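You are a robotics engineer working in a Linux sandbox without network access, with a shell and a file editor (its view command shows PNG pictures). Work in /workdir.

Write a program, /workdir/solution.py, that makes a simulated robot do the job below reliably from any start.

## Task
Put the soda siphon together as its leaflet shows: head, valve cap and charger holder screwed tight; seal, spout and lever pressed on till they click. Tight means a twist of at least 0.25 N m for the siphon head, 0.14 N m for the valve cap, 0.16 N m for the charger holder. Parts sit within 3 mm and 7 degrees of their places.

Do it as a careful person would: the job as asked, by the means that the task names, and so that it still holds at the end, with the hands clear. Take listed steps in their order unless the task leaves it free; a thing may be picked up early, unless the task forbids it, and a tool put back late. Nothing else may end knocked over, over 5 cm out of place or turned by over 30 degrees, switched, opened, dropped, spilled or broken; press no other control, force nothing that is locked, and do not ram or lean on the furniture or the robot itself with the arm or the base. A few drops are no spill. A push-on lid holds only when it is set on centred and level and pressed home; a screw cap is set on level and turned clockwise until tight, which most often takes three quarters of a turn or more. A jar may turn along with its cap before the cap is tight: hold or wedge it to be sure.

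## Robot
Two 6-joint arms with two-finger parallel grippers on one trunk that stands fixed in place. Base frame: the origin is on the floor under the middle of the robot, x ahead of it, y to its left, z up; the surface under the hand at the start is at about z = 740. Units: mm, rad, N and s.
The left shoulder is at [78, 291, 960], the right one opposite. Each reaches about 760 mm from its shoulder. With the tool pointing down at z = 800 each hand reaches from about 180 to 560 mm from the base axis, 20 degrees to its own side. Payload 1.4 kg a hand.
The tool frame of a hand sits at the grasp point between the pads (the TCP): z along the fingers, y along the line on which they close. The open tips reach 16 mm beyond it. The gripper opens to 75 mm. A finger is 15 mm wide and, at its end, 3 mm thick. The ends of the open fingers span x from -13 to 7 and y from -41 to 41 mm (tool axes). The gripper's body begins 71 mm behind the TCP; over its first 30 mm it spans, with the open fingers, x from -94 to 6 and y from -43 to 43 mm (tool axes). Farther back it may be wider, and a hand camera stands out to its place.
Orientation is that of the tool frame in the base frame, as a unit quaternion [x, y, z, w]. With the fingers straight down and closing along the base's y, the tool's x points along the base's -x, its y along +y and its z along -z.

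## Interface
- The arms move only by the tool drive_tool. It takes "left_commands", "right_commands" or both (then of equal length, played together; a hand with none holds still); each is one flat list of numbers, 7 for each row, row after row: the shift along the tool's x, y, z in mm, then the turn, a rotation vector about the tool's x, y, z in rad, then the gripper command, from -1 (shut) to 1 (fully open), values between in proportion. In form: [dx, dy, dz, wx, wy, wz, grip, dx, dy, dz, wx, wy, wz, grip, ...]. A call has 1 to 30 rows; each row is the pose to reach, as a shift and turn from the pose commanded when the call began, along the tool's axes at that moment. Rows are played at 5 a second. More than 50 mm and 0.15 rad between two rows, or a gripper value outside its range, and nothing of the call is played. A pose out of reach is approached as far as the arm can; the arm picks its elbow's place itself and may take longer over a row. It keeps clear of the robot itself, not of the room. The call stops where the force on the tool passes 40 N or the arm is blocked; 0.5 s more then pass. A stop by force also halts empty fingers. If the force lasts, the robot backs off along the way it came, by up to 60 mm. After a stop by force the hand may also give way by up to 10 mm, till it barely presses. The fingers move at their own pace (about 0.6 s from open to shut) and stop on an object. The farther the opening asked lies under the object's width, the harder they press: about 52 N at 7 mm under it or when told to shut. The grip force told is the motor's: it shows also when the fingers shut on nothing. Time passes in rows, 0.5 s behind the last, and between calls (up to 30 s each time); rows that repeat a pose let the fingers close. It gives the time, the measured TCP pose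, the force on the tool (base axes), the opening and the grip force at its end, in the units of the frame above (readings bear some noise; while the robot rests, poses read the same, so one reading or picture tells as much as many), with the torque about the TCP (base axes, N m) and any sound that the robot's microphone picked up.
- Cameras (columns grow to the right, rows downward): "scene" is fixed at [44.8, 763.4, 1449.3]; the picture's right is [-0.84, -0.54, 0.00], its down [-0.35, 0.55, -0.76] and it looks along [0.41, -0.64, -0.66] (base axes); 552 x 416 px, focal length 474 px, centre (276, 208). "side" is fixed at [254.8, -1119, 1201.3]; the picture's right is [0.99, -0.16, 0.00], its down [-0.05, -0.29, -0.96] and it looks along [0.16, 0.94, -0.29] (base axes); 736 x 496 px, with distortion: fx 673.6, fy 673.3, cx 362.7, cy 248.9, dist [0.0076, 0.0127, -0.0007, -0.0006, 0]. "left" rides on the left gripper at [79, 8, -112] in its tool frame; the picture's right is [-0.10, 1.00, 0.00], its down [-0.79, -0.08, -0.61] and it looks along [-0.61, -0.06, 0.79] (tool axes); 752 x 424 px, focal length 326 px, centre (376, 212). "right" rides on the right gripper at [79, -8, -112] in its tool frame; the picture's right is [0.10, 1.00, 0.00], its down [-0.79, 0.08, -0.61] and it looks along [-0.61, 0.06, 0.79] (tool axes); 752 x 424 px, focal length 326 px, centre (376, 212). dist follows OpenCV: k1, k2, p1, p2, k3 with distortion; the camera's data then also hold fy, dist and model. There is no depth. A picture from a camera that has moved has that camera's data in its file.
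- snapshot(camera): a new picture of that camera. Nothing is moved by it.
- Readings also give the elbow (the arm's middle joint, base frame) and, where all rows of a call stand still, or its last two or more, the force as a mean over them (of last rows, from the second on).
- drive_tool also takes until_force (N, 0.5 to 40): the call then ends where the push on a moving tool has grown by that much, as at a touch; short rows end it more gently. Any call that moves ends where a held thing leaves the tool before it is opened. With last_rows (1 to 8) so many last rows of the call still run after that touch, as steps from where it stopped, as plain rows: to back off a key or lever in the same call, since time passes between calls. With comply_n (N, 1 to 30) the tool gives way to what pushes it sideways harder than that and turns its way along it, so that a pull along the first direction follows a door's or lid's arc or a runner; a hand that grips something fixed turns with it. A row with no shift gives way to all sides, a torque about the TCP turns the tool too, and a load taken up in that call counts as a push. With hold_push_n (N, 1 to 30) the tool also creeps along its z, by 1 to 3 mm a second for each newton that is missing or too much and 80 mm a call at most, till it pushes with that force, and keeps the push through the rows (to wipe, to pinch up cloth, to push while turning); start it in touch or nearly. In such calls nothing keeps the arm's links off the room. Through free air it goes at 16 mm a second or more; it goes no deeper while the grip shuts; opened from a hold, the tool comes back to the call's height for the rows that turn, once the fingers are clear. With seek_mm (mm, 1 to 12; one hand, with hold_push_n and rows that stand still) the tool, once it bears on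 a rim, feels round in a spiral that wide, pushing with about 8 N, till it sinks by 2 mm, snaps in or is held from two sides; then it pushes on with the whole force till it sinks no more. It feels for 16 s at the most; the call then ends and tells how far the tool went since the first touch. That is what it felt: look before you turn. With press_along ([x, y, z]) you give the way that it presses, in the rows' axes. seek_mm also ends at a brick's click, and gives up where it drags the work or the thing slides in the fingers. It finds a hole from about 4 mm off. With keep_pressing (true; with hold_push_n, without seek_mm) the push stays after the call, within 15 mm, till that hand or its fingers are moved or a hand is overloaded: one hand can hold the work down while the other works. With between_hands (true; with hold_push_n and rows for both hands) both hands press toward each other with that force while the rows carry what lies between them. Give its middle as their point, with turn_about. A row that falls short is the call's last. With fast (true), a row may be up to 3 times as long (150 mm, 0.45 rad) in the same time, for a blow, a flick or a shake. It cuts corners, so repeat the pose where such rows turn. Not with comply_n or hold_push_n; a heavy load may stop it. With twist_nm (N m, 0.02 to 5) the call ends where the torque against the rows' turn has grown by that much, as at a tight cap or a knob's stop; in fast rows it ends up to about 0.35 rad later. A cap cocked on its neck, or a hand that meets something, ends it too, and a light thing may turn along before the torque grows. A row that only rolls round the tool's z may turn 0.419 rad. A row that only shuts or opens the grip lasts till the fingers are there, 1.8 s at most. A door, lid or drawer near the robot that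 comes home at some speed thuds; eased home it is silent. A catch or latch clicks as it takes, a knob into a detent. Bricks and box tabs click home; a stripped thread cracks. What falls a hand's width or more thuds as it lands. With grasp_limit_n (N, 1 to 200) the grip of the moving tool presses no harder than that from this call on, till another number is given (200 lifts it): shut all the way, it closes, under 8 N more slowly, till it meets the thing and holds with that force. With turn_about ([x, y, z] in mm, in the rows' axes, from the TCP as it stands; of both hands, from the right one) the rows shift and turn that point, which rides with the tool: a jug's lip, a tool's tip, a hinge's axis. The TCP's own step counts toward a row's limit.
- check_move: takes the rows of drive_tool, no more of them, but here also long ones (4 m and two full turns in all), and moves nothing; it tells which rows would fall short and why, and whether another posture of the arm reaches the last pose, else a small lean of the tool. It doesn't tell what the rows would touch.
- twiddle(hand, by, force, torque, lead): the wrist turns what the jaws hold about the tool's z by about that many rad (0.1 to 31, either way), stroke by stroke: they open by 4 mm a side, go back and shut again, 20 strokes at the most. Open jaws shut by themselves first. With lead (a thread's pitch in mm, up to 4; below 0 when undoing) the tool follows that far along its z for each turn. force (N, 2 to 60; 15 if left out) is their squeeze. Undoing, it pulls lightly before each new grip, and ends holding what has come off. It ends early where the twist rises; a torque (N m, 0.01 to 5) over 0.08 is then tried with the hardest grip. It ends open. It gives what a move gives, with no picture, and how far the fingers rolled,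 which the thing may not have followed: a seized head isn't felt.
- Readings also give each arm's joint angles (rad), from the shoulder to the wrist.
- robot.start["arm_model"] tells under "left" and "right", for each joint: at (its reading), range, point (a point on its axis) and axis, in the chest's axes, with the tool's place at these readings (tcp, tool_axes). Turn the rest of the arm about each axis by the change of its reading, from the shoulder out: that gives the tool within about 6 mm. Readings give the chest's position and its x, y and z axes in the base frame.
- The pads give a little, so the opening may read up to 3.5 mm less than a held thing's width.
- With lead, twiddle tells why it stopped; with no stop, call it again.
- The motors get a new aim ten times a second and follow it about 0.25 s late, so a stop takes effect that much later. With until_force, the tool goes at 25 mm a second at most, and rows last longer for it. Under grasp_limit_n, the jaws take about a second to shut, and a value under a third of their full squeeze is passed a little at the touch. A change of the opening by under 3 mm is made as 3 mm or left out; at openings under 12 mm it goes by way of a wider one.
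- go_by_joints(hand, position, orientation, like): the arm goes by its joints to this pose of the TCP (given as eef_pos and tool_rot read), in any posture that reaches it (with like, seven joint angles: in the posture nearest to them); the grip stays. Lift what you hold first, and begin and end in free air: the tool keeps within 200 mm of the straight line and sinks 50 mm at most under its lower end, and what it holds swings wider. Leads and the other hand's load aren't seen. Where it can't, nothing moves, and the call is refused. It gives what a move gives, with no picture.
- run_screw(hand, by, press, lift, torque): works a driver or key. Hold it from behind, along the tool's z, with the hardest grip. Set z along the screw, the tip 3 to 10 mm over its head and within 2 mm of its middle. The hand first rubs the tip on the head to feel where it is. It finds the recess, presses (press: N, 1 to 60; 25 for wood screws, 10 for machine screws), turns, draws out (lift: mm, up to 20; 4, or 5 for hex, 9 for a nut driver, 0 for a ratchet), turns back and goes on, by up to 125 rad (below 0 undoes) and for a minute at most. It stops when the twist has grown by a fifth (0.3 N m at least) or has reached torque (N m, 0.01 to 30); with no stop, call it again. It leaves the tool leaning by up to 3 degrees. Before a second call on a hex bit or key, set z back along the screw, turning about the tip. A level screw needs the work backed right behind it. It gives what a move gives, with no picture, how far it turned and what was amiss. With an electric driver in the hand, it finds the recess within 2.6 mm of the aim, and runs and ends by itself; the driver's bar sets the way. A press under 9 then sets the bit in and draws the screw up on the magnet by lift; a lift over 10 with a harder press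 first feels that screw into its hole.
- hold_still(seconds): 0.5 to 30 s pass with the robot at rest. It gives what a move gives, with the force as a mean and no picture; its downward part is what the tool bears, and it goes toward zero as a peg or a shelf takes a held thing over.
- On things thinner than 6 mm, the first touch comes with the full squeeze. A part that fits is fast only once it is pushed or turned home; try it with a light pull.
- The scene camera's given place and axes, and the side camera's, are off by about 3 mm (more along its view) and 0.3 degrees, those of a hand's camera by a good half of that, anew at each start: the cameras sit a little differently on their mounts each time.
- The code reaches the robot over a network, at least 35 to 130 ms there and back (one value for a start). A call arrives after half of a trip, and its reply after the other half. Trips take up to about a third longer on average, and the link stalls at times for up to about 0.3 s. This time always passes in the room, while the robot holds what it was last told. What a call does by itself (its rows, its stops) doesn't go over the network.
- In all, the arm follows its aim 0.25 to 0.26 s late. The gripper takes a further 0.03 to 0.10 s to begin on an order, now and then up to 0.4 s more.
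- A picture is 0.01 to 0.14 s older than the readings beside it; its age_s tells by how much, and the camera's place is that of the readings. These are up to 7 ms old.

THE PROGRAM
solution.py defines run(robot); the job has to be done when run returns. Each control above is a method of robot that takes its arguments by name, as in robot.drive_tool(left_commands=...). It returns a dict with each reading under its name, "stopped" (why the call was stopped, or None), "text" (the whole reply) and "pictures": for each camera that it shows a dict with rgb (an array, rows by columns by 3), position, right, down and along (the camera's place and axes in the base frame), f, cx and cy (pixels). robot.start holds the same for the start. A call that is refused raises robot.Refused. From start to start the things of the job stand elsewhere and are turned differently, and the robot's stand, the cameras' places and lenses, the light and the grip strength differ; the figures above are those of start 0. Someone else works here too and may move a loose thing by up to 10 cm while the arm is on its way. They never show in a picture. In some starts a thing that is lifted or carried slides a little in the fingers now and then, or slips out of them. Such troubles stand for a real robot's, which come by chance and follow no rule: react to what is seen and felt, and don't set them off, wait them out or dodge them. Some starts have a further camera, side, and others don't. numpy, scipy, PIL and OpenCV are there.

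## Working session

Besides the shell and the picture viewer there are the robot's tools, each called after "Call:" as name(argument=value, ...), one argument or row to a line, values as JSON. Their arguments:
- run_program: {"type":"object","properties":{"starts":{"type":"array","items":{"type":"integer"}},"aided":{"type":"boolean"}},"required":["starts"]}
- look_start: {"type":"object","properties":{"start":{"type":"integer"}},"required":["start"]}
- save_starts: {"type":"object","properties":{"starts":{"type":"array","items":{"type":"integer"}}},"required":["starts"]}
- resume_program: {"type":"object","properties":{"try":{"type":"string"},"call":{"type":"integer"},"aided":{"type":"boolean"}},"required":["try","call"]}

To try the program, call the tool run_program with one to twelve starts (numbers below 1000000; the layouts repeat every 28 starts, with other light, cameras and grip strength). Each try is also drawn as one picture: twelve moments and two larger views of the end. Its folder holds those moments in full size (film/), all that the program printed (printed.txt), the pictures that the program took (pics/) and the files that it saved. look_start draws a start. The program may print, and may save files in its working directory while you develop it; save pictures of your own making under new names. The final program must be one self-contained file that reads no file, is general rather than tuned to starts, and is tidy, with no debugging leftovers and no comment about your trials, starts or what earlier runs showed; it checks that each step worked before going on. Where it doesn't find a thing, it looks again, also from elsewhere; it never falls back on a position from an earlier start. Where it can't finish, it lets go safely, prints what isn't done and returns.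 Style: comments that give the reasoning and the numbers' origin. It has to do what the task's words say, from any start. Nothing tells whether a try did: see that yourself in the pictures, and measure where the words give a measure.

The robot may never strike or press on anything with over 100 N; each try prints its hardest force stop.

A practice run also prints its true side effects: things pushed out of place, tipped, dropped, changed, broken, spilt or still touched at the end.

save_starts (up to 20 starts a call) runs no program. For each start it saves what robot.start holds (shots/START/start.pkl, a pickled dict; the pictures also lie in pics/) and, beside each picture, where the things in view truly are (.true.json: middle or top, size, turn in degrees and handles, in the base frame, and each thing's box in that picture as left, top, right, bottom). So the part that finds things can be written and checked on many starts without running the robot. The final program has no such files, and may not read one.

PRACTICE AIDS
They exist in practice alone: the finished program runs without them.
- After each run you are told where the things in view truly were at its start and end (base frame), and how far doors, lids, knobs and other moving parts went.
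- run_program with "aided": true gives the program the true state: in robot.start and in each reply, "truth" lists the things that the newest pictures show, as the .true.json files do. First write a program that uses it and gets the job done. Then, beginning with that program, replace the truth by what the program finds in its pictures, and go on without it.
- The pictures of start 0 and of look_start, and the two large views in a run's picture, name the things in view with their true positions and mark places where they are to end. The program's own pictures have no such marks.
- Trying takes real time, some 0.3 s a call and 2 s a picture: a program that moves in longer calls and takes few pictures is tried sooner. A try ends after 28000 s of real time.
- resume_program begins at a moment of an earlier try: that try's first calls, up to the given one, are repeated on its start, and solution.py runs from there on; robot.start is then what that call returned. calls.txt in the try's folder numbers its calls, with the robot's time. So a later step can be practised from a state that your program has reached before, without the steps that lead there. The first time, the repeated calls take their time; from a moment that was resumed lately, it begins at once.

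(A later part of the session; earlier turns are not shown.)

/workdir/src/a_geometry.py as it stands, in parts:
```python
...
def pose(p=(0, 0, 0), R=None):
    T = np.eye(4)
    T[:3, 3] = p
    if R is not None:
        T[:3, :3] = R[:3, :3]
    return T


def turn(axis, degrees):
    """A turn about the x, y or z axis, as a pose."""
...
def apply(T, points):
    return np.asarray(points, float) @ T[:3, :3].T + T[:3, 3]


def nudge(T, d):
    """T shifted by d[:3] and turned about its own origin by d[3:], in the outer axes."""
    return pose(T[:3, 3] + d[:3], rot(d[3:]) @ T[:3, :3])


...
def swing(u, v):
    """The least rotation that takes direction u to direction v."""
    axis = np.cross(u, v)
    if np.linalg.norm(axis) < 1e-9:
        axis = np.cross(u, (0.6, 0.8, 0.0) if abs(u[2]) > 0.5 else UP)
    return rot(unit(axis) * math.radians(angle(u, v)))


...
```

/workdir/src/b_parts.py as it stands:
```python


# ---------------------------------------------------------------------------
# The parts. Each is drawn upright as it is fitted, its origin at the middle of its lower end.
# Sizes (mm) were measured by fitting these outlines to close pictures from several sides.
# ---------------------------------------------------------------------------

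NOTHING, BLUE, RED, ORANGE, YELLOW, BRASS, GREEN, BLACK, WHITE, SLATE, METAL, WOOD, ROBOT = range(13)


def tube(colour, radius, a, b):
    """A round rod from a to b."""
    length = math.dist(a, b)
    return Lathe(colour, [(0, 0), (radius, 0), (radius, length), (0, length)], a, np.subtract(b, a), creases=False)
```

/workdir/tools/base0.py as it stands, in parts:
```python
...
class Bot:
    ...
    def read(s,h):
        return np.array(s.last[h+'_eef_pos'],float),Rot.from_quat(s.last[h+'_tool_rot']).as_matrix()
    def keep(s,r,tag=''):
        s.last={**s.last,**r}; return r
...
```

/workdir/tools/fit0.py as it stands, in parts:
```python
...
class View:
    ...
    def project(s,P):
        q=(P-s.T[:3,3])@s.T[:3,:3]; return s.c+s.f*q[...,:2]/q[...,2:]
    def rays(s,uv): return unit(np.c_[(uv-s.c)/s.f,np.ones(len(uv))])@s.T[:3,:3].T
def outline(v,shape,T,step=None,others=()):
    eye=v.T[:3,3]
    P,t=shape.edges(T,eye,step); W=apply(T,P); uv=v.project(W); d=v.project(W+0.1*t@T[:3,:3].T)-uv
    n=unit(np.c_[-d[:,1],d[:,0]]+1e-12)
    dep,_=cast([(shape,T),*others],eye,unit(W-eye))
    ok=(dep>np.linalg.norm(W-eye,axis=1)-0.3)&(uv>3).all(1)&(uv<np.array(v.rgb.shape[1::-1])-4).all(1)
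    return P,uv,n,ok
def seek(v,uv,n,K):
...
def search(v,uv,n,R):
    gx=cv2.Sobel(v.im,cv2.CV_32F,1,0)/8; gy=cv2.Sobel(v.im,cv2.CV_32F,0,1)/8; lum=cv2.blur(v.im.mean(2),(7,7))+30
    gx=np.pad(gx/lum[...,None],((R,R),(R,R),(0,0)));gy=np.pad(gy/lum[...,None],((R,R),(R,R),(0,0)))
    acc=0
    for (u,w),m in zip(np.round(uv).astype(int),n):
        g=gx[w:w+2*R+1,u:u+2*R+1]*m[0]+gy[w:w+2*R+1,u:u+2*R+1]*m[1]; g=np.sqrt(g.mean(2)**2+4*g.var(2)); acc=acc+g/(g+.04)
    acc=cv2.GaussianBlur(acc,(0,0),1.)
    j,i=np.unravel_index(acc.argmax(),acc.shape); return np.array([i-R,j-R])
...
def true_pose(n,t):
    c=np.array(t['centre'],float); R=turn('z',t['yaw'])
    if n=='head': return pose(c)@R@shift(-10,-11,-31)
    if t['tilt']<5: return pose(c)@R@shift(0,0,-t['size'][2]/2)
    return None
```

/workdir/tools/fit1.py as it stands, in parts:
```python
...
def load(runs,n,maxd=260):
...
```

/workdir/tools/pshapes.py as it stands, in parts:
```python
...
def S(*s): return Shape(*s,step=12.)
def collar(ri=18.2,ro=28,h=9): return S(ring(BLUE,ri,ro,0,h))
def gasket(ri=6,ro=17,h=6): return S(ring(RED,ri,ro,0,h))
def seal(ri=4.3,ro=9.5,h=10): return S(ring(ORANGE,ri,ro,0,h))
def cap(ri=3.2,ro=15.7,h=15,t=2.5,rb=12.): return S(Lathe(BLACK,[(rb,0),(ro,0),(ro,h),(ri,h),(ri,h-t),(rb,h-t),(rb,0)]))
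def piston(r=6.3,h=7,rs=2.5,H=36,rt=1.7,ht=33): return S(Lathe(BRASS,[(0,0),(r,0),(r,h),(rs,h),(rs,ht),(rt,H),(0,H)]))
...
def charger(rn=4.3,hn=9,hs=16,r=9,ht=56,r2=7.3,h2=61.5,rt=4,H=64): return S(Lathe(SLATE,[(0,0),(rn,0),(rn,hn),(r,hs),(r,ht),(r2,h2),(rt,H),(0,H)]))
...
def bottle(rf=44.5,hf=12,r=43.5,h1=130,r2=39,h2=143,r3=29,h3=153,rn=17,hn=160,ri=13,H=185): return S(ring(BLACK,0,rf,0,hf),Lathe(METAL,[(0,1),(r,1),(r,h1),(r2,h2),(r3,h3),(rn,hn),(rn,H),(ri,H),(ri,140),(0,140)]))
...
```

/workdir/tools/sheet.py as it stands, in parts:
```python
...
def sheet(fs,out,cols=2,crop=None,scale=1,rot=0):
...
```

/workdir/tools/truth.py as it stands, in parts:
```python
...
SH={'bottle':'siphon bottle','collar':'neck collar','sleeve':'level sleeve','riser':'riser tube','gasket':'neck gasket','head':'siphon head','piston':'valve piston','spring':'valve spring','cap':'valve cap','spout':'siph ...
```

```bash
cd /workdir && cat tools/pshapes.py tools/fit0.py tools/base0.py tools/truth.py solution.py
```

```text
# parametric shapes for offline fitting
exec(open('/workdir/src/a_geometry.py').read()); exec(open('/workdir/src/b_parts.py').read())
def S(*s): return Shape(*s,step=12.)
def collar(ri=18.2,ro=28,h=9): return S(ring(BLUE,ri,ro,0,h))
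def gasket(ri=6,ro=17,h=6): return S(ring(RED,ri,ro,0,h))
def seal(ri=4.3,ro=9.5,h=10): return S(ring(ORANGE,ri,ro,0,h))
def cap(ri=3.2,ro=15.7,h=15,t=2.5,rb=12.): return S(Lathe(BLACK,[(rb,0),(ro,0),(ro,h),(ri,h),(ri,h-t),(rb,h-t),(rb,0)]))
def piston(r=6.3,h=7,rs=2.5,H=36,rt=1.7,ht=33): return S(Lathe(BRASS,[(0,0),(r,0),(r,h),(rs,h),(rs,ht),(rt,H),(0,H)]))
def spring(ri=4.4,ro=6,h=13): return S(ring(METAL,ri,ro,0,h))
def sleeve(ri=9,ro=12,rf=17.5,t=3,H=59): return S(Lathe(WHITE,[(ri,0),(ro,0),(ro,H-t),(rf,H-t),(rf,H),(ri,H),(ri,0)]))
def charger(rn=4.3,hn=9,hs=16,r=9,ht=56,r2=7.3,h2=61.5,rt=4,H=64): return S(Lathe(SLATE,[(0,0),(rn,0),(rn,hn),(r,hs),(r,ht),(r2,h2),(rt,H),(0,H)]))
def riser(r=4,hc=158,rc=8,hf=170,rf=16,t=3,rs=4,H=180): return S(Lathe(YELLOW,[(0,0),(r,0),(r,hc),(rc,hf),(rf,hf),(rf,hf+t),(rs,hf+t),(rs,H),(0,H)]))
def holder(ri=14,rm=17,hm=13,r=14.5,ht=66,rt=10,H=73,hi=12): return S(Lathe(GREEN,[(0,H-4),(ri-3,H-4.1),(ri-3,hi),(ri,hi-.1),(ri,0),(rm,0),(rm,hm),(r,hm+.1),(r,ht),(rt,H),(0,H)]))
def bottle(rf=44.5,hf=12,r=43.5,h1=130,r2=39,h2=143,r3=29,h3=153,rn=17,hn=160,ri=13,H=185): return S(ring(BLACK,0,rf,0,hf),Lathe(METAL,[(0,1),(r,1),(r,h1),(r2,h2),(r3,h3),(rn,hn),(rn,H),(ri,H),(ri,140),(0,140)]))
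def slab(x0,x1,w,c,z0,z1,ax):
    pts=[(x0,-w),(x0,w)]+[(x1-np.sign(x1)*c*(1-math.cos(a)),sg*(w-c+c*math.sin(a))) for a in np.radians([0,30,60,90]) for sg in(-1,1)]
    return Block(GREEN,[((a,b,z) if ax==0 else (b,a,z)) for a,b in pts for z in(z0,z1)])
def head(R=22,hb=38,rt=11,ri=6.6,H=62,xi=50,ro=13,rii=10,hi=47,xs=-38,ys=30.5,rp=3.6,rq=2.8,hs=50,hl=50,wa=13.3,za=28,ws=10.3,wl=8.3,es=-47,el=39,ea=63,ca=7,cs=5,cl=6):
    pin=lambda h,at: Lathe(BRASS,[(0,hb),(rp,hb),(rp,h-2.5),(rq,h),(0,h)],at)
    return S(Lathe(GREEN,[(0,26),(18,26),(18,0),(R,0),(R,hb),(0,hb)]),ring(BRASS,ri,rt,hb,H),ring(BRASS,rii,ro,hb,hi,(xi,0,0)),
      pin(hs,(xs,0,0)),pin(hl,(0,ys,0)),
      slab(10,ea,wa,ca,za,hb-.05,0),slab(-10,es,ws,cs,za,hb-.05,0),slab(10,el,wl,cl,za,hb-.05,1))
def lever(r=7.5,H=44,ri=3.8,z0=37.5,z1=43.5,w0=7.,w1=10.,L=77,z2=38.,z3=44,c=4):
    return S(Lathe(BLACK,[(0,14),(ri,14),(ri,0),(r,0),(r,H),(0,H)]),Block(BLACK,[(0,s*w0,z) for s in(-1,1) for z in(z0,z1)]+[(x,s*w,z) for s in(-1,1) for z in(z2,z3) for x,w in((L-c,w1),(L,w1-c))]))
def spout(r=7.7,h=21,rt=4.4,ri=3.8,z1=27,x2=5.5,z2=32.5,x3=29,z3=32.5,x4=47.5,z4=8.5):
    P=[(0,0,h),(0,0,z1),(x2,0,z2),(x3,0,z3),(x4,0,z4)]
    return S(Lathe(METAL,[(0,14),(ri,14),(ri,0),(r,0),(r,h),(0,h)]),*[tube(METAL,rt,a,b) for a,b in zip(P,P[1:])])
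exec(open('/workdir/tools/pshapes.py').read())
import pickle,inspect,sys
from PIL import Image
from truth import SH
np.set_printoptions(precision=2,suppress=True,linewidth=200)
class View:
    def __init__(s,c):
        s.rgb=c['rgb']; s.T=pose(c['position'],np.c_[c['right'],c['down'],c['along']])
        u,_,vt=np.linalg.svd(s.T[:3,:3]); s.T[:3,:3]=u@vt
        s.f=c['f']; s.c=np.array([c['cx']-.5,c['cy']-.5]); s.im=cv2.GaussianBlur(c['rgb'].astype(np.float32),(0,0),0.6)
    def project(s,P):
        q=(P-s.T[:3,3])@s.T[:3,:3]; return s.c+s.f*q[...,:2]/q[...,2:]
    def rays(s,uv): return unit(np.c_[(uv-s.c)/s.f,np.ones(len(uv))])@s.T[:3,:3].T
def outline(v,shape,T,step=None,others=()):
    eye=v.T[:3,3]
    P,t=shape.edges(T,eye,step); W=apply(T,P); uv=v.project(W); d=v.project(W+0.1*t@T[:3,:3].T)-uv
    n=unit(np.c_[-d[:,1],d[:,0]]+1e-12)
    dep,_=cast([(shape,T),*others],eye,unit(W-eye))
    ok=(dep>np.linalg.norm(W-eye,axis=1)-0.3)&(uv>3).all(1)&(uv<np.array(v.rgb.shape[1::-1])-4).all(1)
    return P,uv,n,ok
def seek(v,uv,n,K):
    s=np.arange(-K-1,K+1.01,0.5); t=np.c_[-n[:,1],n[:,0]]
    pr=0
    for k in (-1,0,1):
        q=(uv[:,None]+k*t[:,None]+s[:,None]*n[:,None]).astype(np.float32); pr=pr+cv2.remap(v.im,q[...,0],q[...,1],cv2.INTER_LINEAR)/3
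    g=pr[:,2:]-pr[:,:-2]; g=np.sqrt((g.mean(2)**2)+4*g.var(2)); s=s[1:-1]
    lum=pr.mean((1,2))[:,None]+30
    pk=(g[:,1:-1]>=g[:,2:])&(g[:,1:-1]>g[:,:-2])
    sc=np.where(pk,np.sqrt(g[:,1:-1]/lum)*np.exp(-.5*(s[1:-1]/(K*.7))**2),0); i=sc.argmax(1)+1; r=np.arange(len(i))
    a,b,c=g[r,i-1],g[r,i],g[r,i+1]
    off=s[i]+0.25*(a-c)/np.minimum(a-2*b+c,-1e-6)
    w=np.clip((b/lum[:,0]-0.015)/0.06,0,1)*(sc.max(1)>0)
    return np.where(w>0,off,0),w
def search(v,uv,n,R):
    gx=cv2.Sobel(v.im,cv2.CV_32F,1,0)/8; gy=cv2.Sobel(v.im,cv2.CV_32F,0,1)/8; lum=cv2.blur(v.im.mean(2),(7,7))+30
    gx=np.pad(gx/lum[...,None],((R,R),(R,R),(0,0)));gy=np.pad(gy/lum[...,None],((R,R),(R,R),(0,0)))
    acc=0
    for (u,w),m in zip(np.round(uv).astype(int),n):
        g=gx[w:w+2*R+1,u:u+2*R+1]*m[0]+gy[w:w+2*R+1,u:u+2*R+1]*m[1]; g=np.sqrt(g.mean(2)**2+4*g.var(2)); acc=acc+g/(g+.04)
    acc=cv2.GaussianBlur(acc,(0,0),1.)
    j,i=np.unravel_index(acc.argmax(),acc.shape); return np.array([i-R,j-R])
def draw(v,items,size=300,box=None):
    uv=np.vstack([u for u,_ in items]); c=(uv.min(0)+uv.max(0))/2; k=size/((uv.max(0)-uv.min(0)).max()+14)
    M=np.array([[-k,0,size/2+k*c[0]],[0,-k,size/2+k*c[1]]]); im=cv2.warpAffine(v.rgb,M,(size,size),flags=cv2.INTER_CUBIC); im=(255*(im/255.)**.7).astype(np.uint8)
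    for u,col in items:
        for p in u@M[:,:2].T+M[:,2]: cv2.circle(im,(int(p[0]*16),int(p[1]*16)),12,col,-1,cv2.LINE_AA,4)
    return im
def tile(ims,out,cols=6):
    ims=list(ims)
    while len(ims)%cols: ims.append(ims[0]*0)
    Image.fromarray(np.vstack([np.hstack(ims[i:i+cols]) for i in range(0,len(ims),cols)])).save(out)
def true_pose(n,t):
    c=np.array(t['centre'],float); R=turn('z',t['yaw'])
    if n=='head': return pose(c)@R@shift(-10,-11,-31)
    if t['tilt']<5: return pose(c)@R@shift(0,0,-t['size'][2]/2)
    return None
import numpy as np, math
from scipy.spatial.transform import Rotation as Rot
np.set_printoptions(precision=2, suppress=True, linewidth=200)
DOWN=np.array([[-1.,0,0],[0,1,0],[0,0,-1]])
def rv(v): return Rot.from_rotvec(v).as_matrix()
def lg(R): return Rot.from_matrix(R).as_rotvec()
def rx(a): c,s=math.cos(a),math.sin(a); return np.array([[1,0,0],[0,c,-s],[0,s,c]])
def ry(a): c,s=math.cos(a),math.sin(a); return np.array([[c,0,s],[0,1,0],[-s,0,c]])
def rz(a): c,s=math.cos(a),math.sin(a); return np.array([[c,-s,0],[s,c,0],[0,0,1]])
def Rx(a): return rx(math.radians(a))
def Ry(a): return ry(math.radians(a))
def Rz(a): return rz(math.radians(a))
SIDE={'left':1,'right':-1}
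LO=np.array([-2.583,-1.536,0.035,-1.536,0.035,-2.059]);HI=np.array([3.019,2.059,3.054,1.536,3.107,2.059])
def fk(h,q,full=False):
    s=SIDE[h]; q1,q2,q3,q4,q5,q6=q
    R=rz(-s*q1); b=np.array([60,300.*s,960]); j2=b+R@[20,0,0]
    R2=R@ry(q2); el=j2+R2@[0,0,264]
    R3=R2@ry(q3-np.pi/2); j4=el+R3@[245,0,60]
    R4=R3@ry(q4-np.pi/2); w=j4+R4@[0,0,-74]
    R5=R4@rx(s*(q5-np.pi/2)); R6=R5@rz(s*q6)@DOWN
    p=w+R6@[44,0,166.3]
    if full: return p,R6,[b,j2,el,j4,w],[-s*np.array([0,0,1.]),R[:,1],R[:,1],R[:,1],s*R4[:,0],s*R5[:,2]]
    return p,R6
LF=math.hypot(245,60); AF=math.atan2(60,245)
def ik(h,p,R):
    """returns q, margin (rad, <0 unreachable)"""
    s=SIDE[h]; w=p-R@[44,0,166.3]-[60,300.*s,960]
    a=math.atan2(w[1],w[0]); M=rz(-a)@R@DOWN
    # M = ry(t) rx(b) rz(c)
    b=math.asin(max(-1,min(1,-M[1,2]))); t=math.atan2(M[0,2],M[2,2]); c=math.atan2(M[1,0],M[1,1])
    x=math.hypot(w[0],w[1])-20+74*math.sin(t); z=w[2]+74*math.cos(t)
    d=math.hypot(x,z); cs=(d*d-264**2-LF**2)/(2*264*LF)
    if abs(cs)>1: return None,-(d-264-LF)/100 if cs>1 else -1
    e=math.acos(cs)
    q2=math.atan2(x,z)-math.atan2(LF*math.sin(e),264+LF*math.cos(e))
    q3=e+AF
    q4=t-q2-q3+np.pi
    q=np.array([-s*a,q2,q3,q4,np.pi/2+s*b,s*c])
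    return q,min((q-LO).min(),(HI-q).min(),e)
import pickle,time
CAM={'left':np.array([79,8,-112.]),'right':np.array([79,-8,-112.])}
class Bot:
    def __init__(s,robot):
        s.r=robot; s.last=robot.start; s.grip={'left':1.,'right':1.}
        s.cmd={h:s.read(h) for h in s.grip}; s.log=[]
    def read(s,h):
        return np.array(s.last[h+'_eef_pos'],float),Rot.from_quat(s.last[h+'_tool_rot']).as_matrix()
    def keep(s,r,tag=''):
        s.last={**s.last,**r}; return r
    def snap(s,h,tag=''):
        r=s.keep(s.r.snapshot(camera=h)); s.log.append((tag,h,dict(s.last))); return r
    def go(s,h,p,R,grip=None,step=30,astep=0.12,hold=1,**kw):
        if grip is not None: s.grip[h]=grip
        p=np.array(p,float)
        if ik(h,p,R)[1]<0.01: print('UNREACHABLE',h,p,ik(h,p,R)); return None
        while True:
            p0,R0=s.cmd[h]
            d=R0.T@(p-p0); w=lg(R0.T@R)
            n=max(1,int(np.ceil(max(np.linalg.norm(d)/step,np.linalg.norm(w)/astep))))
            m=min(n,30-hold); rows=[]
            for i in list(range(1,m+1))+[m]*hold: rows+=[*(d*i/n),*(w*i/n),s.grip[h]]
            r=s.keep(s.r.drive_tool(**{h+'_commands':[float(x) for x in rows]},**kw),'go')
            s.cmd[h]=(p0+R0@d*m/n,R0@rv(w*m/n))
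            if r['stopped'] or 'out of reach' in r['text']:
                print('STOP',r['stopped'],[l for l in r['text'].split('\n') if 'reach' in l]); s.cmd[h]=s.read(h); break
            if m==n: break
        q,Q=s.read(h)
        print(h,'to',p,'err',q-p,np.degrees(lg(Q@R.T)),'F',r[h+'_ft_force'],r[h+'_ft_torque'],'t',r['time_s'])
        return r
    def save(s,name='log.pkl'):
        pickle.dump(s.log,open(name,'wb'))
import json,glob,numpy as np
def truth(s):
    T={}
    for f in glob.glob(f'/workdir/shots/{s}/pics/*.true.json'):
        for t in json.load(open(f))['things']: T[t['name']]=t
    return T
SH={'bottle':'siphon bottle','collar':'neck collar','sleeve':'level sleeve','riser':'riser tube','gasket':'neck gasket','head':'siphon head','piston':'valve piston','spring':'valve spring','cap':'valve cap','spout':'siphon spout','seal':'inlet seal','charger':'gas charger','holder':'charger holder','lever':'siphon lever'}
import numpy as np, math
from scipy.spatial.transform import Rotation as Rot
np.set_printoptions(precision=2, suppress=True, linewidth=200)
DOWN=np.array([[-1.,0,0],[0,1,0],[0,0,-1]])
def rv(v): return Rot.from_rotvec(v).as_matrix()
def lg(R): return Rot.from_matrix(R).as_rotvec()
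def rx(a): c,s=math.cos(a),math.sin(a); return np.array([[1,0,0],[0,c,-s],[0,s,c]])
def ry(a): c,s=math.cos(a),math.sin(a); return np.array([[c,0,s],[0,1,0],[-s,0,c]])
def rz(a): c,s=math.cos(a),math.sin(a); return np.array([[c,-s,0],[s,c,0],[0,0,1]])
def Rx(a): return rx(math.radians(a))
def Ry(a): return ry(math.radians(a))
def Rz(a): return rz(math.radians(a))
SIDE={'left':1,'right':-1}
LO=np.array([-2.583,-1.536,0.035,-1.536,0.035,-2.059]);HI=np.array([3.019,2.059,3.054,1.536,3.107,2.059])
def fk(h,q,full=False):
    s=SIDE[h]; q1,q2,q3,q4,q5,q6=q
    R=rz(-s*q1); b=np.array([60,300.*s,960]); j2=b+R@[20,0,0]
    R2=R@ry(q2); el=j2+R2@[0,0,264]
    R3=R2@ry(q3-np.pi/2); j4=el+R3@[245,0,60]
    R4=R3@ry(q4-np.pi/2); w=j4+R4@[0,0,-74]
    R5=R4@rx(s*(q5-np.pi/2)); R6=R5@rz(s*q6)@DOWN
    p=w+R6@[44,0,166.3]
    if full: return p,R6,[b,j2,el,j4,w],[-s*np.array([0,0,1.]),R[:,1],R[:,1],R[:,1],s*R4[:,0],s*R5[:,2]]
    return p,R6
LF=math.hypot(245,60); AF=math.atan2(60,245)
def ik(h,p,R):
    """returns q, margin (rad, <0 unreachable)"""
    s=SIDE[h]; w=p-R@[44,0,166.3]-[60,300.*s,960]
    a=math.atan2(w[1],w[0]); M=rz(-a)@R@DOWN
    # M = ry(t) rx(b) rz(c)
    b=math.asin(max(-1,min(1,-M[1,2]))); t=math.atan2(M[0,2],M[2,2]); c=math.atan2(M[1,0],M[1,1])
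    x=math.hypot(w[0],w[1])-20+74*math.sin(t); z=w[2]+74*math.cos(t)
    d=math.hypot(x,z); cs=(d*d-264**2-LF**2)/(2*264*LF)
    if abs(cs)>1: return None,-(d-264-LF)/100 if cs>1 else -1
    e=math.acos(cs)
    q2=math.atan2(x,z)-math.atan2(LF*math.sin(e),264+LF*math.cos(e))
    q3=e+AF
    q4=t-q2-q3+np.pi
    q=np.array([-s*a,q2,q3,q4,np.pi/2+s*b,s*c])
    return q,min((q-LO).min(),(HI-q).min(),e)
import pickle,time
CAM={'left':np.array([79,8,-112.]),'right':np.array([79,-8,-112.])}
class Bot:
    def __init__(s,robot):
        s.r=robot; s.last=robot.start; s.grip={'left':1.,'right':1.}
        s.cmd={h:s.read(h) for h in s.grip}; s.log=[]
    def read(s,h):
        return np.array(s.last[h+'_eef_pos'],float),Rot.from_quat(s.last[h+'_tool_rot']).as_matrix()
    def keep(s,r,tag=''):
        s.last={**s.last,**r}; return r
    def snap(s,h,tag=''):
        r=s.keep(s.r.snapshot(camera=h)); s.log.append((tag,h,dict(s.last))); return r
    def go(s,h,p,R,grip=None,step=30,astep=0.12,hold=1,**kw):
        if grip is not None: s.grip[h]=grip
        p=np.array(p,float)
        if ik(h,p,R)[1]<0.01: print('UNREACHABLE',h,p,ik(h,p,R)); return None
        while True:
            p0,R0=s.cmd[h]
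            d=R0.T@(p-p0); w=lg(R0.T@R)
            n=max(1,int(np.ceil(max(np.linalg.norm(d)/step,np.linalg.norm(w)/astep))))
            m=min(n,30-hold); rows=[]
            for i in list(range(1,m+1))+[m]*hold: rows+=[*(d*i/n),*(w*i/n),s.grip[h]]
            r=s.keep(s.r.drive_tool(**{h+'_commands':[float(x) for x in rows]},**kw),'go')
            s.cmd[h]=(p0+R0@d*m/n,R0@rv(w*m/n))
            if r['stopped'] or 'out of reach' in r['text']:
                print('STOP',r['stopped'],[l for l in r['text'].split('\n') if 'reach' in l]); s.cmd[h]=s.read(h); break
            if m==n: break
        q,Q=s.read(h)
        print(h,'to',p,'err',q-p,np.degrees(lg(Q@R.T)),'F',r[h+'_ft_force'],r[h+'_ft_torque'],'t',r['time_s'])
        return r
    def save(s,name='log.pkl'):
        pickle.dump(s.log,open(name,'wb'))
def run(robot):
    b=Bot(robot); rng=np.random.default_rng(1)
    T={t['name']:np.array(t['centre']) for t in robot.start['truth'] if 'centre' in t}
    mid=np.mean([T[n] for n in ('neck collar','siphon head','valve cap','neck gasket','siphon bottle') if n in T],axis=0); mid[2]=740
    for h,o in (('left','right'),('right','left')):
        b.go(o,[300,450*SIDE[o],1020],Rz(40*SIDE[o])@Ry(-10)@DOWN)
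        k=0; poses=[]
        while k<20:
            p=np.array([rng.uniform(280,560),SIDE[h]*rng.uniform(-20,450),rng.uniform(975,1040)])
            R=Rz(rng.uniform(-130,130))@Rx(rng.uniform(-25,25))@Ry(-rng.uniform(-25,35))@DOWN
            if ik(h,p,R)[1]<0.12: continue
            c=p+R@CAM[h]; d=R@[-.33,0,.94]; g=c+d*(740-c[2])/d[2]
            if np.linalg.norm(g-mid)>170 or c[2]<1000: continue
            k+=1; poses.append((p,R))
        poses+=poses[:4][::-1]+poses[2:0:-1]
        for p,R in poses:
            try:
                r=b.keep(robot.go_by_joints(hand=h,position=p.tolist(),orientation=Rot.from_matrix(R).as_quat().tolist()))
                b.cmd[h]=(p,R); print(h,b.read(h)[0]-p,np.degrees(lg(b.read(h)[1]@R.T)),r['time_s'])
                b.snap(h,'cal')
            except robot.Refused as e: print('refused',e)
    b.save()
```

View /workdir/start0/pics/000_scene.png

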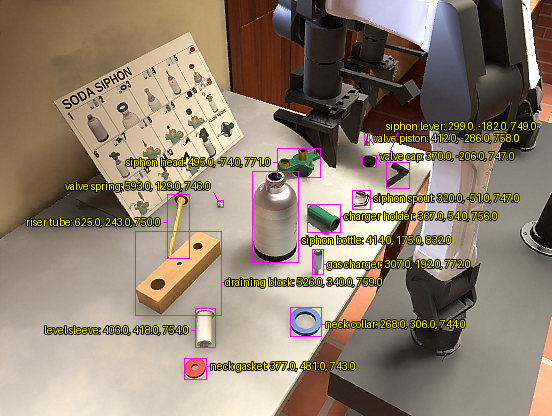

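```bash
cd /workdir && ls runs/008_start13 runs/008_start13/pics | head -30; cat tools/fit1.py; cat tools/sheet.py; python3 - <<'E'
import pickle
L=pickle.load(open('runs/008_start13/log.pkl','rb'))
print(len(L)); t,h,r=L[0]
print(r.keys()); print(r['truth'][:2]); print({k:v for k,v in r['pictures'][h].items() if k!='rgb'})
print(r['text'][:1500])
E
```

```text
runs/008_start13:
calls.txt
film
film.png
log.pkl
pics
printed.txt
solution.py

runs/008_start13/pics:
000_left.json
000_left.png
000_right.json
000_right.png
000_scene.json
000_scene.png
000_side.json
000_side.png
003_left.json
003_left.png
006_left.json
006_left.png
008_left.json
008_left.png
010_left.json
010_left.png
012_left.json
012_left.png
015_left.json
015_left.png
exec(open('/workdir/tools/fit0.py').read())
FIX=dict(collar=['ro'],gasket=['ro'],seal=['ro'],cap=['h','t','rb'],piston=['H'],spring=['h'],sleeve=['H'],charger=['H'],riser=['H'],holder=['H','hi'],bottle=['H'],head=['H'],lever=['H'],spout=['r'])
def inits(n,t):
    c=pose(t['centre']); R=turn('z',t['yaw']); H=t['size'][2]
    if n=='head': return [c@turn('z',t['yaw']+a)@shift(-18,-5,-31+z) for a in(-3,0,3) for z in(-5,0,5)]
    if n=='lever': return [c@turn('z',t['yaw']+a)@turn('x',b)@shift(-35,0,-22) for a in(0,180) for b in(90,-90)]
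    if n=='spout': return [c@turn('z',t['yaw']+a)@turn('x',b)@shift(-21.5,0,-18.5) for a in(0,180) for b in(90,-90)]
    return [c@turn('z',a)@turn('x',t['tilt'])@shift(0,0,-H/2) for a in (range(0,360,5) if t['tilt']>5 else [0])]
def load(runs,n,maxd=260):
    out=[]
    for run in runs:
        L=pickle.load(open(f'/workdir/runs/{run}/log.pkl','rb')); TT={t['name']:t for _,_,r in L for t in r['truth']}
        for tag,h,r in L:
            if SH[n] not in TT: continue
            v=View(r['pictures'][h]); t=TT[SH[n]]; q=(np.array(t['centre'])-v.T[:3,3])@v.T[:3,:3]
            if q[2]<30: continue
            u=v.project(np.array(t['centre'],float)); rad=max(t['size'])/2*v.f/q[2]*(.3 if n in('riser','bottle','head','charger','lever','holder') else 1)
            lim=165 if (abs(u[0]-376)<260) else 260
            if np.linalg.norm(q)<maxd and rad*.5<u[1]<lim-rad*.6 and rad<u[0]<752-rad: out.append((v,t,run))
    return out
def fit(n,runs,maxd=260,nmax=12,skip=()):
    fn=globals()[n]; par={k:p.default for k,p in inspect.signature(fn).parameters.items()}; free=[k for k in par if k not in FIX[n]]
    obs=[o for i,o in enumerate(load(runs,n,maxd)) if i not in skip][:nmax]; sh=fn(); Ts=[]; T0=[]
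    for v,t,run in obs:
        best=None
        for T in inits(n,t):
            P,uv,nn,ok=outline(v,sh,T,1.5); 
            if ok.sum()<5: continue
            o=search(v,uv[ok][::2],nn[ok][::2],45 if n=='head' else 26); off,w=seek(v,uv[ok]+o,nn[ok],2); sc=w.mean()
            c=apply(T,sh.middle); d=np.linalg.norm(c-v.T[:3,3]); T2=pose(v.T[:3,3]+v.rays(v.project(c)[None]+o)[0]*d-c)@T
            if best is None or sc>best[0]: best=(sc,T2)
        Ts.append(best[1]); T0.append(best[1]); print(n,(apply(inv(pose(t['centre'])@turn('z',t['yaw'])),best[1][:3,3])).round(0),end=';') if n=='head' else 0
    p0=np.array([par[k] for k in free],float); p=p0.copy(); m=len(p); sp=sh.middle
    for it,K in enumerate([6,6,6,5,5,4,4,4,3,3,3,2,2,2,1.5,1.5,1.5]):
        sh=fn(**dict(zip(free,p))); sh2=[fn(**dict(zip(free,p+np.eye(m)[j]*1e-3))) for j in range(m)]
        A=np.zeros((m+6*len(obs),)*2); b=np.zeros(len(A)); res=[]
        A[:m,:m]+=np.eye(m)/(0.05 if it<2 else 1.5)**2; b[:m]+=(p0-p)/(0.05 if it<2 else 1.5)**2
        for i,(v,t,_) in enumerate(obs):
            T=Ts[i]; P,uv,nn,ok=outline(v,sh,T,1.5); off,w=seek(v,uv[ok],nn[ok],K); J=np.zeros((ok.sum(),len(A)))
            for j in range(m):
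                P2,_=sh2[j].edges(T,v.T[:3,3],1.5)
                if len(P2)==len(P): J[:,j]=((v.project(apply(T,P2[ok]))-uv[ok])*nn[ok]).sum(1)/1e-3
            C=T@pose(sp)
            for j in range(6): J[:,m+6*i+j]=((v.project(apply(nudge(C,np.eye(6)[j]*1e-4)@pose(-sp),P[ok]))-uv[ok])*nn[ok]).sum(1)/1e-4
            w=w/(1+(off/(K/4))**2)**2
            A+=J.T@(J*w[:,None]); b+=J.T@(w*off); s=slice(m+6*i,m+6*i+6); pw=1/np.array([3,3,3,.02,.02,.02])**2
            A[s,s]+=np.diag(pw); b[s]+=pw*gap(C,T0[i]@pose(sp)); res.append(np.sqrt((w*off**2).sum()/w.sum()))
        d=np.linalg.solve(A,b); p+=d[:m]
        Ts=[nudge(T@pose(sp),d[m+6*i:m+6*i+6])@pose(-sp) for i,T in enumerate(Ts)]
    sd=np.sqrt(np.diag(np.linalg.inv(A))[:m])
    print(n,len(obs),' '.join(f'{k}={x:.1f}'+('?' if s>.7 else '') for k,x,s in zip(free,p,sd)),'rms',np.array(res).mean().round(2))
    sh=fn(**dict(zip(free,p))); ims=[]
    for (v,t,_),T in zip(obs,Ts):
        P,uv,nn,ok=outline(v,sh,T,2.); ims.append(draw(v,[(uv[ok],(255,0,255))],SZ))
    return ims
SZ=250
if __name__=='__main__':
    ims=[]
    for n in sys.argv[2:]:
        r=fit(n,['005_start0','007_start13'],maxd=330 if n in('bottle','riser') else 215); ims+=r[:int(sys.argv[1])]
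    tile(ims,'/workdir/view/a.png',6)
import sys
from PIL import Image, ImageDraw
import os
def sheet(fs,out,cols=2,crop=None,scale=1,rot=0):
    ims=[]
    for f in fs:
        im=Image.open(f).convert('RGB')
        if crop: im=im.crop(crop)
        if rot: im=im.rotate(rot)
        im=im.resize((int(im.width*scale),int(im.height*scale)),Image.BICUBIC)
        ImageDraw.Draw(im).text((2,2),os.path.basename(f)[:-4],fill=(255,255,0))
        ims.append(im)
    w=max(i.width for i in ims);h=max(i.height for i in ims)
    W=Image.new('RGB',(w*cols,h*((len(ims)+cols-1)//cols)))
    for i,im in enumerate(ims): W.paste(im,(i%cols*w,i//cols*h))
    W.save(out)
52
dict_keys(['stopped', 'text', 'time_s', 'left_eef_pos', 'left_tool_rot', 'left_ft_force', 'left_ft_torque', 'left_gripper_width', 'left_gripper_force', 'left_joint angles', 'left_elbow', 'right_eef_pos', 'right_tool_rot', 'right_ft_force', 'right_ft_torque', 'right_gripper_width', 'right_gripper_force', 'right_joint angles', 'right_elbow', 'chest position', 'chest axes', 'truth', 'pictures', 'arm_model', "right joints allow a turn about the tool's z of", 'taken'])
[{'name': 'siphon bottle', 'centre': [512.0, -115.0, 832.0], 'size': [89.0, 89.0, 185.0], 'yaw': -107.0, 'tilt': 0, 'foot_top_z': [740.0, 925.0]}, {'name': 'neck collar', 'centre': [464.0, 234.0, 744.0], 'size': [56.0, 56.0, 9.0], 'yaw': 60.0, 'tilt': 0, 'foot_top_z': [740.0, 749.0]}]
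{'position': array([ 261.9,  163.6, 1089.4]), 'right': array([ 0.7952,  0.5896, -0.1416]), 'down': array([ 0.4823, -0.4735,  0.7369]), 'along': array([ 0.3674, -0.6543, -0.661 ]), 'f': 326.2, 'cx': 376.0, 'cy': 212.0, 'age_s': 0.041}
taken
```

```bash
cd /workdir && python3 - <<'E'
import sys; sys.path.insert(0,'tools')
from sheet import sheet
import glob
fs=sorted(glob.glob('runs/008_start13/pics/*_left.png'))[1:13]
sheet(fs,'view/a.png',cols=3,crop=(0,0,752,300),scale=0.7,rot=180)
import pickle
for run in ('008_start13','008_start19'):
    L=pickle.load(open(f'runs/{run}/log.pkl','rb'))
    TT={t['name']:t for _,_,r in L for t in r['truth']}
    for n,t in TT.items(): print(n,t['centre'] if 'centre' in t else t,t.get('yaw'),t.get('tilt'))
E
```

```text
siphon bottle [512.0, -115.0, 832.0] -107.0 0
neck collar [464.0, 234.0, 744.0] 60.0 0
level sleeve [307.0, 373.0, 769.0] -75.0 0
riser tube [581.0, 161.0, 750.0] 3.0 86
neck gasket [382.0, 479.0, 743.0] -8.0 0
valve piston [363.0, -3.0, 758.0] 90.0 0
valve spring [386.0, -136.0, 746.0] -150.0 0
gas charger [380.0, 350.0, 772.0] -60.0 0
siphon head [265.0, 173.0, 771.0] -176.0 0
valve cap [355.0, -59.0, 747.0] 54.0 0
inlet seal [372.0, -220.0, 745.0] -72.0 0
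charger holder [469.0, 143.0, 756.0] 107.0 92
siphon spout [226.0, 62.0, 747.0] -106.0 92
siphon lever [246.0, -66.0, 749.0] 100.0 90
draining block [476.0, 390.0, 759.0] -90.0 0
leaflet [743.0, 145.0, 873.0] -95.0 0
walnut fudge bar [376.0, 760.0, 748.0] 4.0 0
siphon bottle [369.0, 155.0, 832.0] -176.0 0
neck collar [421.0, -68.0, 744.0] 155.0 0
level sleeve [564.0, 34.0, 769.0] 1.0 0
riser tube [381.0, 300.0, 750.0] 38.0 86
neck gasket [327.0, 321.0, 743.0] -162.0 0
valve piston [539.0, -38.0, 758.0] 74.0 0
valve spring [329.0, -256.0, 746.0] 44.0 0
gas charger [503.0, -27.0, 772.0] 137.0 0
siphon head [555.0, -209.0, 771.0] -15.0 0
valve cap [574.0, -314.0, 747.0] 50.0 0
inlet seal [455.0, -251.0, 745.0] -170.0 0
charger holder [343.0, -167.0, 756.0] 137.0 92
siphon spout [313.0, -59.0, 747.0] -59.0 92
siphon lever [407.0, -328.0, 749.0] 89.0 90
draining block [526.0, 190.0, 759.0] -90.0 0
leaflet [795.0, -30.0, 873.0] -90.0 0
walnut fudge bar [426.0, 560.0, 748.0] 4.0 0
brown mailer right inner wall [384.0, 689.0, 741.0] None None
```

View /workdir/view/a.png

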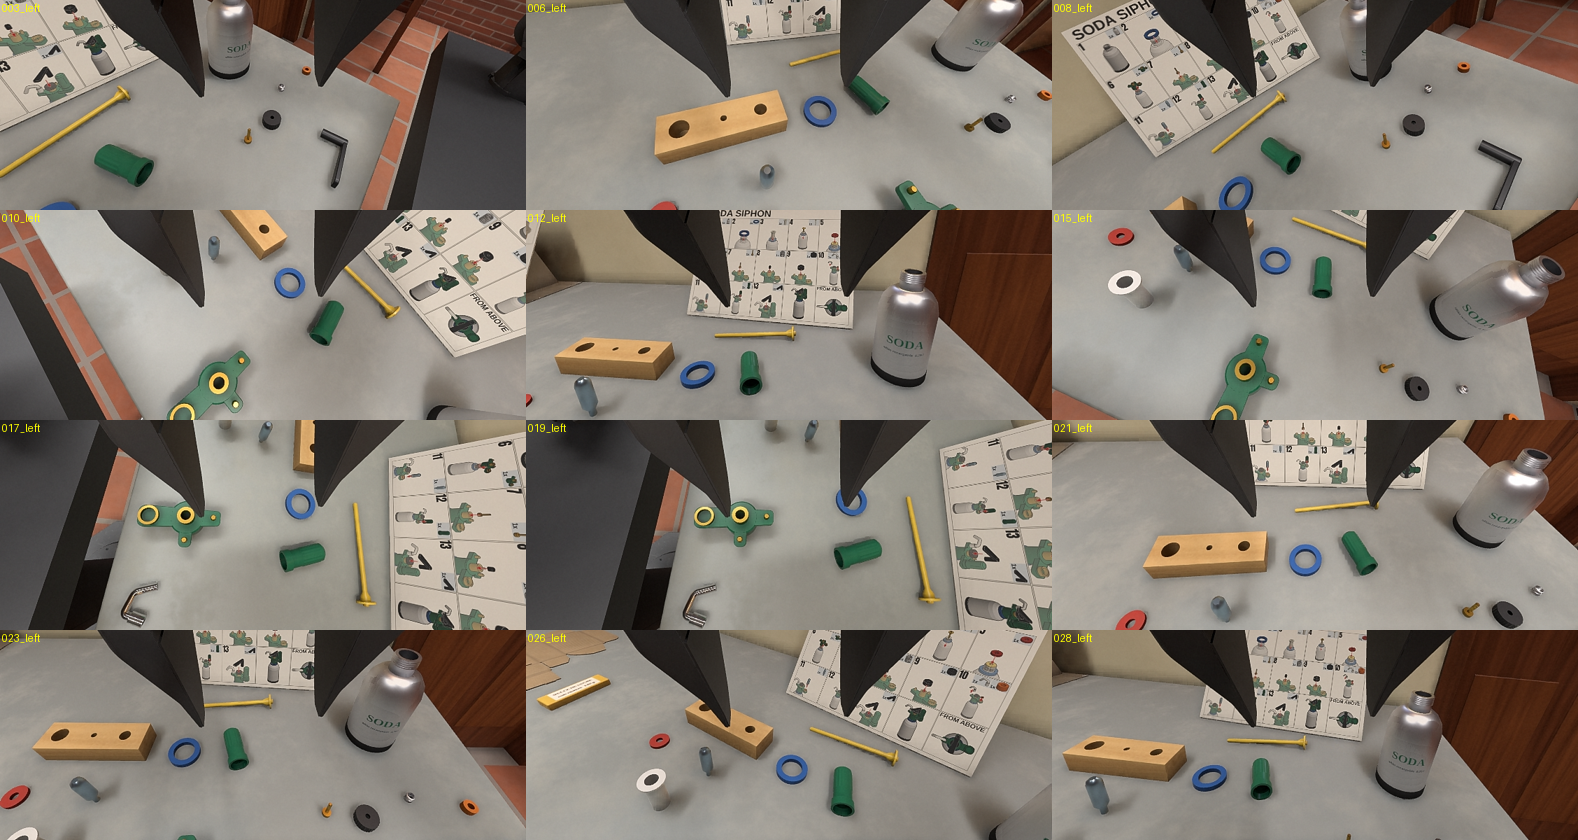

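```bash
cd /workdir && cat > tools/cal1.py <<'E'
# true camera poses from pictures, by bundle adjustment on parts at their truth positions
exec(open('/workdir/tools/fit0.py').read())
SHP=dict(collar=collar(18.6,28,9),gasket=gasket(5.8,17,6),seal=seal(4.3,9.5,9.7),cap=cap(3.3,16,15),piston=piston(6.3,6.7,2.4,36,1.8,33),
 sleeve=sleeve(8.8,12.3,17.4,3.1,59),charger=charger(4.3,9.6,17.5,8.8,55.6,7.1,61.2,4,64),bottle=bottle(44.5,12,43.3,129.6,38.5,142.8,29,153,16.9,158,12.6,185),
 block=S(box(WOOD,(-90,90),(-28,28),(0,38))))
SH2={**SH,'block':'draining block'}
def fingers_mask(v):
    lum=cv2.blur(v.im,(3,3)); dark=((lum.max(2)<75)&(lum.max(2)-lum.min(2)<22)).astype(np.uint8)
    n,l=cv2.connectedComponents(dark); keep=np.unique(l[-3:,200:560]); m=np.isin(l,keep[keep>0]).astype(np.uint8)
    return cv2.dilate(m,np.ones((9,9),np.uint8))
def solve(run):
    L=pickle.load(open(f'/workdir/runs/{run}/log.pkl','rb')); TT={t['name']:t for _,_,r in L for t in r['truth']}
    B={n:true_pose(n,TT[SH2[n]]) for n in SHP if SH2[n] in TT}; B={n:T for n,T in B.items() if T is not None}
    for T in B.values(): T[2,3]=740
    B0={n:T.copy() for n,T in B.items()}; names=list(B)
    V=[View(r['pictures'][h]) for _,h,r in L]; T0=[v.T.copy() for v in V]; M=[fingers_mask(v) for v in V]
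    def lines(i):
        v=V[i]; out=[]
        for n in names:
            q=apply(inv(v.T),B[n][:3,3])
            if q[2]<60 or abs(q[0]/q[2])>1.5 or abs(q[1]/q[2])>1.2: continue
            P,uv,nn,ok=outline(v,SHP[n],B[n],3 if n not in('bottle','block') else 7,[(SHP[m],B[m]) for m in('bottle','block') if m!=n and m in B])
            k=np.flatnonzero(ok); k=k[M[i][uv[k,1].astype(int),uv[k,0].astype(int)]==0]
            if len(k)>4: out.append((n,P[k],uv[k],nn[k]))
        return out
    for i,v in enumerate(V):
        best=None; Tc=v.T.copy()
        for roll in(-4,-2,0,2,4):
            v.T=Tc@turn('z',roll); o=[x for x in lines(i) if x[0] not in('bottle','block')]
            if not o: continue
            uv=np.vstack([x[2] for x in o]); nn=np.vstack([x[3] for x in o])
            d=search(v,uv[::2],nn[::2],45); c=uv.mean(0); r=v.rays(np.array([c,c+d])); T=pose(v.T[:3,3],swing(r[1],r[0])@v.T[:3,:3]); v.T=T
            for K in(10,8,6,5,4,3,2):
                A=np.diag(1/np.array([8,8,8,.06,.06,.06])**2); b=A@gap(v.T,T0[i]); sc=0
                for n,P,uv,nn in lines(i):
                    off,w=seek(v,uv,nn,K); w=w/(1+(off/(K/3))**2)**2*.3; W=apply(B[n],P); J=np.zeros((len(P),6)); Tk=v.T
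                    for j in range(6): v.T=nudge(Tk,np.eye(6)[j]*1e-4); J[:,j]=((v.project(W)-uv)*nn).sum(1)/1e-4
                    v.T=Tk; A+=J.T@(J*w[:,None]); b+=J.T@(w*off); sc+=w.sum()
                v.T=nudge(v.T,np.linalg.solve(A,b))
            if best is None or sc>best[0]: best=(sc,v.T.copy())
        v.T=best[1] if best else Tc
    m=2*len(names)+1
    for K in(3,2,2,1.5,1.5):
        N=m+6*len(V); A=np.zeros((N,N)); b=np.zeros(N); info=[]
        for k,n in enumerate(names):
            A[2*k:2*k+2,2*k:2*k+2]+=np.eye(2)/.3**2; b[2*k:2*k+2]+=(B0[n]-B[n])[:2,3]/.3**2
        A[m-1,m-1]=1
        for i,v in enumerate(V):
            s=np.arange(m+6*i,m+6*i+6); pw=1/np.array([15,15,15,.1,.1,.1])**2; A[s,s]+=pw; b[s]+=pw*gap(v.T,T0[i]); q=[]
            for n,P,uv,nn in lines(i):
                off,w=seek(v,uv,nn,K); w=w/(1+(off/(K/3))**2)**2; q.append((n,w.mean())); W=apply(B[n],P); J=np.zeros((len(P),8)); Tk=v.T
                if w.mean()<.35: continue
                w=w*min(1,25/len(w))*2
                for j in range(6): v.T=nudge(Tk,np.eye(6)[j]*1e-4); J[:,j]=((v.project(W)-uv)*nn).sum(1)/1e-4
                v.T=Tk; J[:,6:]=-J[:,:2]; k=names.index(n); ix=np.r_[s,2*k,2*k+1]; A[np.ix_(ix,ix)]+=J.T@(J*w[:,None]); b[ix]+=J.T@(w*off)
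            info.append(q)
        d=np.linalg.solve(A,b); C=np.linalg.inv(A)
        for k,n in enumerate(names): B[n][:2,3]+=d[2*k:2*k+2]
        for i,v in enumerate(V): v.T=nudge(v.T,d[m+6*i:m+6*i+6])
    out=[]
    for i,v in enumerate(V):
        _,h,r=L[i]; s=slice(m+6*i,m+6*i+6); g=gap(T0[i],v.T); sd=np.sqrt(np.diag(C[s,s]))
        print(h[0],i,g[:3].round(1),np.degrees(g[3:]).round(2),'sd',sd[:3].max().round(1),'n',sum(w>.35 for _,w in info[i]),'/',len(info[i]))
        out.append(dict(h=h,T0=T0[i],T=v.T,C=C[s,s],r={k:x for k,x in r.items() if k not in('pictures','truth','text')},good=sum(w>.35 for _,w in info[i]),n=len(info[i])))
    print({n:(B[n]-B0[n])[:2,3].round(2).tolist() for n in names})
    pickle.dump(out,open(f'/workdir/runs/{run}/cams.pkl','wb'))
solve(sys.argv[1])
E
(time python3 tools/cal1.py 008_start13 > /tmp/c13.txt 2>&1 &  python3 tools/cal1.py 008_start19 > /tmp/c19.txt 2>&1; wait); cat /tmp/c13.txt
```

```text
l 0 [-6.4 -2.8  2.1] [ 0.85 -1.59  0.74] sd 3.1 n 4 / 5
l 1 [-5.9 -2.5  2.9] [ 1.47 -0.88  0.85] sd 1.3 n 7 / 8
l 2 [-7.3 -5.2 -0.6] [ 0.1  -1.88  0.56] sd 1.6 n 6 / 6
l 3 [-3.6 -8.4 -0.7] [ 2.28 -1.04  0.83] sd 1.7 n 4 / 4
l 4 [-6.1 -7.1 -2.1] [-0.18 -1.97  0.75] sd 1.8 n 4 / 5
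l 5 [-4.7 -4.8 -0.4] [ 1.39 -1.55  0.83] sd 1.0 n 8 / 9
l 6 [-0.8 -3.9  2.1] [ 1.39 -0.82  0.9 ] sd 2.0 n 5 / 5
l 7 [-0.7 -3.4  1.7] [ 1.43 -1.14  1.04] sd 2.0 n 4 / 4
l 8 [-7.1 -4.8  0.6] [ 1.   -1.51  0.8 ] sd 1.2 n 6 / 7
l 9 [-6.4 -6.5 -0.8] [ 0.56 -1.9   0.59] sd 0.8 n 8 / 9
l 10 [-3.9 -5.6  0.1] [ 0.65 -1.78  0.8 ] sd 0.9 n 6 / 6
l 11 [-5.9 -7.3 -1.5] [-0.18 -1.97  0.95] sd 1.5 n 4 / 5
l 12 [-5.2 -2.3 -0.3] [ 1.19 -1.77  0.68] sd 2.3 n 5 / 6
l 13 [-7.  -3.3  2.2] [ 0.46 -1.58  0.84] sd 1.6 n 5 / 5
l 14 [-6.4 -4.6  0.6] [ 0.77 -1.78  0.8 ] sd 1.5 n 6 / 7
l 15 [-6.   3.1  5.4] [1.46 0.08 1.05] sd 2.5 n 4 / 6
l 16 [-5.3 -5.  -0.6] [ 0.65 -1.83  0.67] sd 0.8 n 7 / 8
l 17 [-2.5 -7.6  1.1] [-0.19 -2.17  0.64] sd 1.4 n 6 / 6
l 18 [-7.4  0.5  3.3] [1.2  0.05 1.03] sd 1.9 n 6 / 6
l 19 [-2.7 -4.6  1.1] [ 0.74 -1.41  0.97] sd 1.3 n 5 / 5
l 20 [-2.7 -8.7 -0. ] [ 2.31 -1.05  0.71] sd 1.7 n 4 / 4
l 21 [-7.6 -5.6 -0.3] [-0.01 -1.97  0.69] sd 2.5 n 5 / 6
l 22 [-5.8 -3.1  2.9] [ 1.55 -0.89  0.77] sd 1.3 n 7 / 8
l 23 [-3.9 -2.4  4.5] [ 0.9  -1.    0.79] sd 5.4 n 3 / 5
l 24 [-7.9 -4.9 -0.7] [ 0.01 -2.01  0.56] sd 2.5 n 5 / 6
l 25 [-5.9 -2.4  2.5] [ 1.51 -0.91  0.86] sd 1.3 n 7 / 8
r 26 [-5.   2.7 -0.2] [-0.55 -2.62  0.2 ] sd 2.4 n 5 / 6
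r 27 [-6.1  4.9  7.3] [-0.25 -2.58 -0.11] sd 2.4 n 5 / 5
r 28 [-4.4  4.   3.4] [-0.11 -2.33  0.05] sd 4.2 n 4 / 4
r 29 [-4.9  0.8 -0.2] [ 0.16 -2.3  -0.23] sd 1.9 n 5 / 6
r 30 [-7.4 -0.1 -4.5] [-0.5  -2.81  0.27] sd 1.0 n 7 / 8
r 31 [-2.7 -1.5 12.7] [-1.74 -2.07 -0.06] sd 3.1 n 6 / 8
r 32 [-9.7  2.3 -3.6] [-0.18 -2.79  0.27] sd 1.3 n 8 / 9
r 33 [-4.7  1.2 -0.9] [-0.51 -2.41  0.02] sd 1.7 n 6 / 7
r 34 [-3.5 -1.  10.4] [-1.36 -2.22 -0.16] sd 4.3 n 5 / 6
r 35 [-4.4  7.3  8.3] [ 0.07 -1.41  0.12] sd 5.4 n 3 / 4
r 36 [-2.4 -0.5 10. ] [-1.41 -2.09 -0.12] sd 3.3 n 6 / 8
r 37 [-5.5  5.   6.8] [-0.25 -2.6   0.07] sd 2.3 n 7 / 7
r 38 [-2.4 -0.1  7.5] [-1.02 -2.11 -0.26] sd 0.9 n 7 / 7
r 39 [-8.2 -0.1 -3.5] [-0.53 -2.7   0.07] sd 1.6 n 6 / 7
r 40 [-7.3  2.7 -1. ] [ 0.28 -2.37  0.07] sd 1.4 n 5 / 6
r 41 [-1.6 -0.5  5.6] [-1.09 -2.46  0.09] sd 2.7 n 6 / 7
r 42 [ 2.2  1.1 -1. ] [-0.64 -2.34  0.43] sd 1.4 n 6 / 6
r 43 [-2.3 -2.6  4.8] [-1.14 -2.34  0.02] sd 2.5 n 6 / 7
r 44 [-7.5  4.9  1.7] [-0.3  -2.17 -0.27] sd 6.1 n 3 / 4
r 45 [-2.4  0.8 10.9] [-1.68 -2.02  0.18] sd 2.0 n 7 / 9
r 46 [-5.7  0.9  0.1] [ 0.19 -2.32 -0.06] sd 2.0 n 5 / 6
r 47 [-4.3  4.8  5. ] [-0.27 -2.23  0.02] sd 3.0 n 5 / 5
r 48 [-7.3  6.3  8.1] [-0.39 -2.81 -0.04] sd 2.4 n 5 / 5
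r 49 [-4.6  2.8 -0.2] [-0.55 -2.58  0.25] sd 2.4 n 5 / 6
r 50 [-5.7  4.8  2.6] [-0.1  -2.27  0.02] sd 4.0 n 4 / 4
r 51 [-6.8  6.4  7.6] [-0.38 -2.76  0.03] sd 2.4 n 5 / 5
{'collar': [0.23, 0.2], 'gasket': [0.19, 0.43], 'seal': [-0.1, -0.18], 'cap': [0.06, -0.25], 'piston': [0.18, -0.67], 'sleeve': [-0.5, -0.11], 'charger': [0.22, 0.44], 'bottle': [-0.02, -0.07], 'block': [-0.16, 0.24]}
real	0m53.434s
user	0m51.310s
sys	0m1.462s
```

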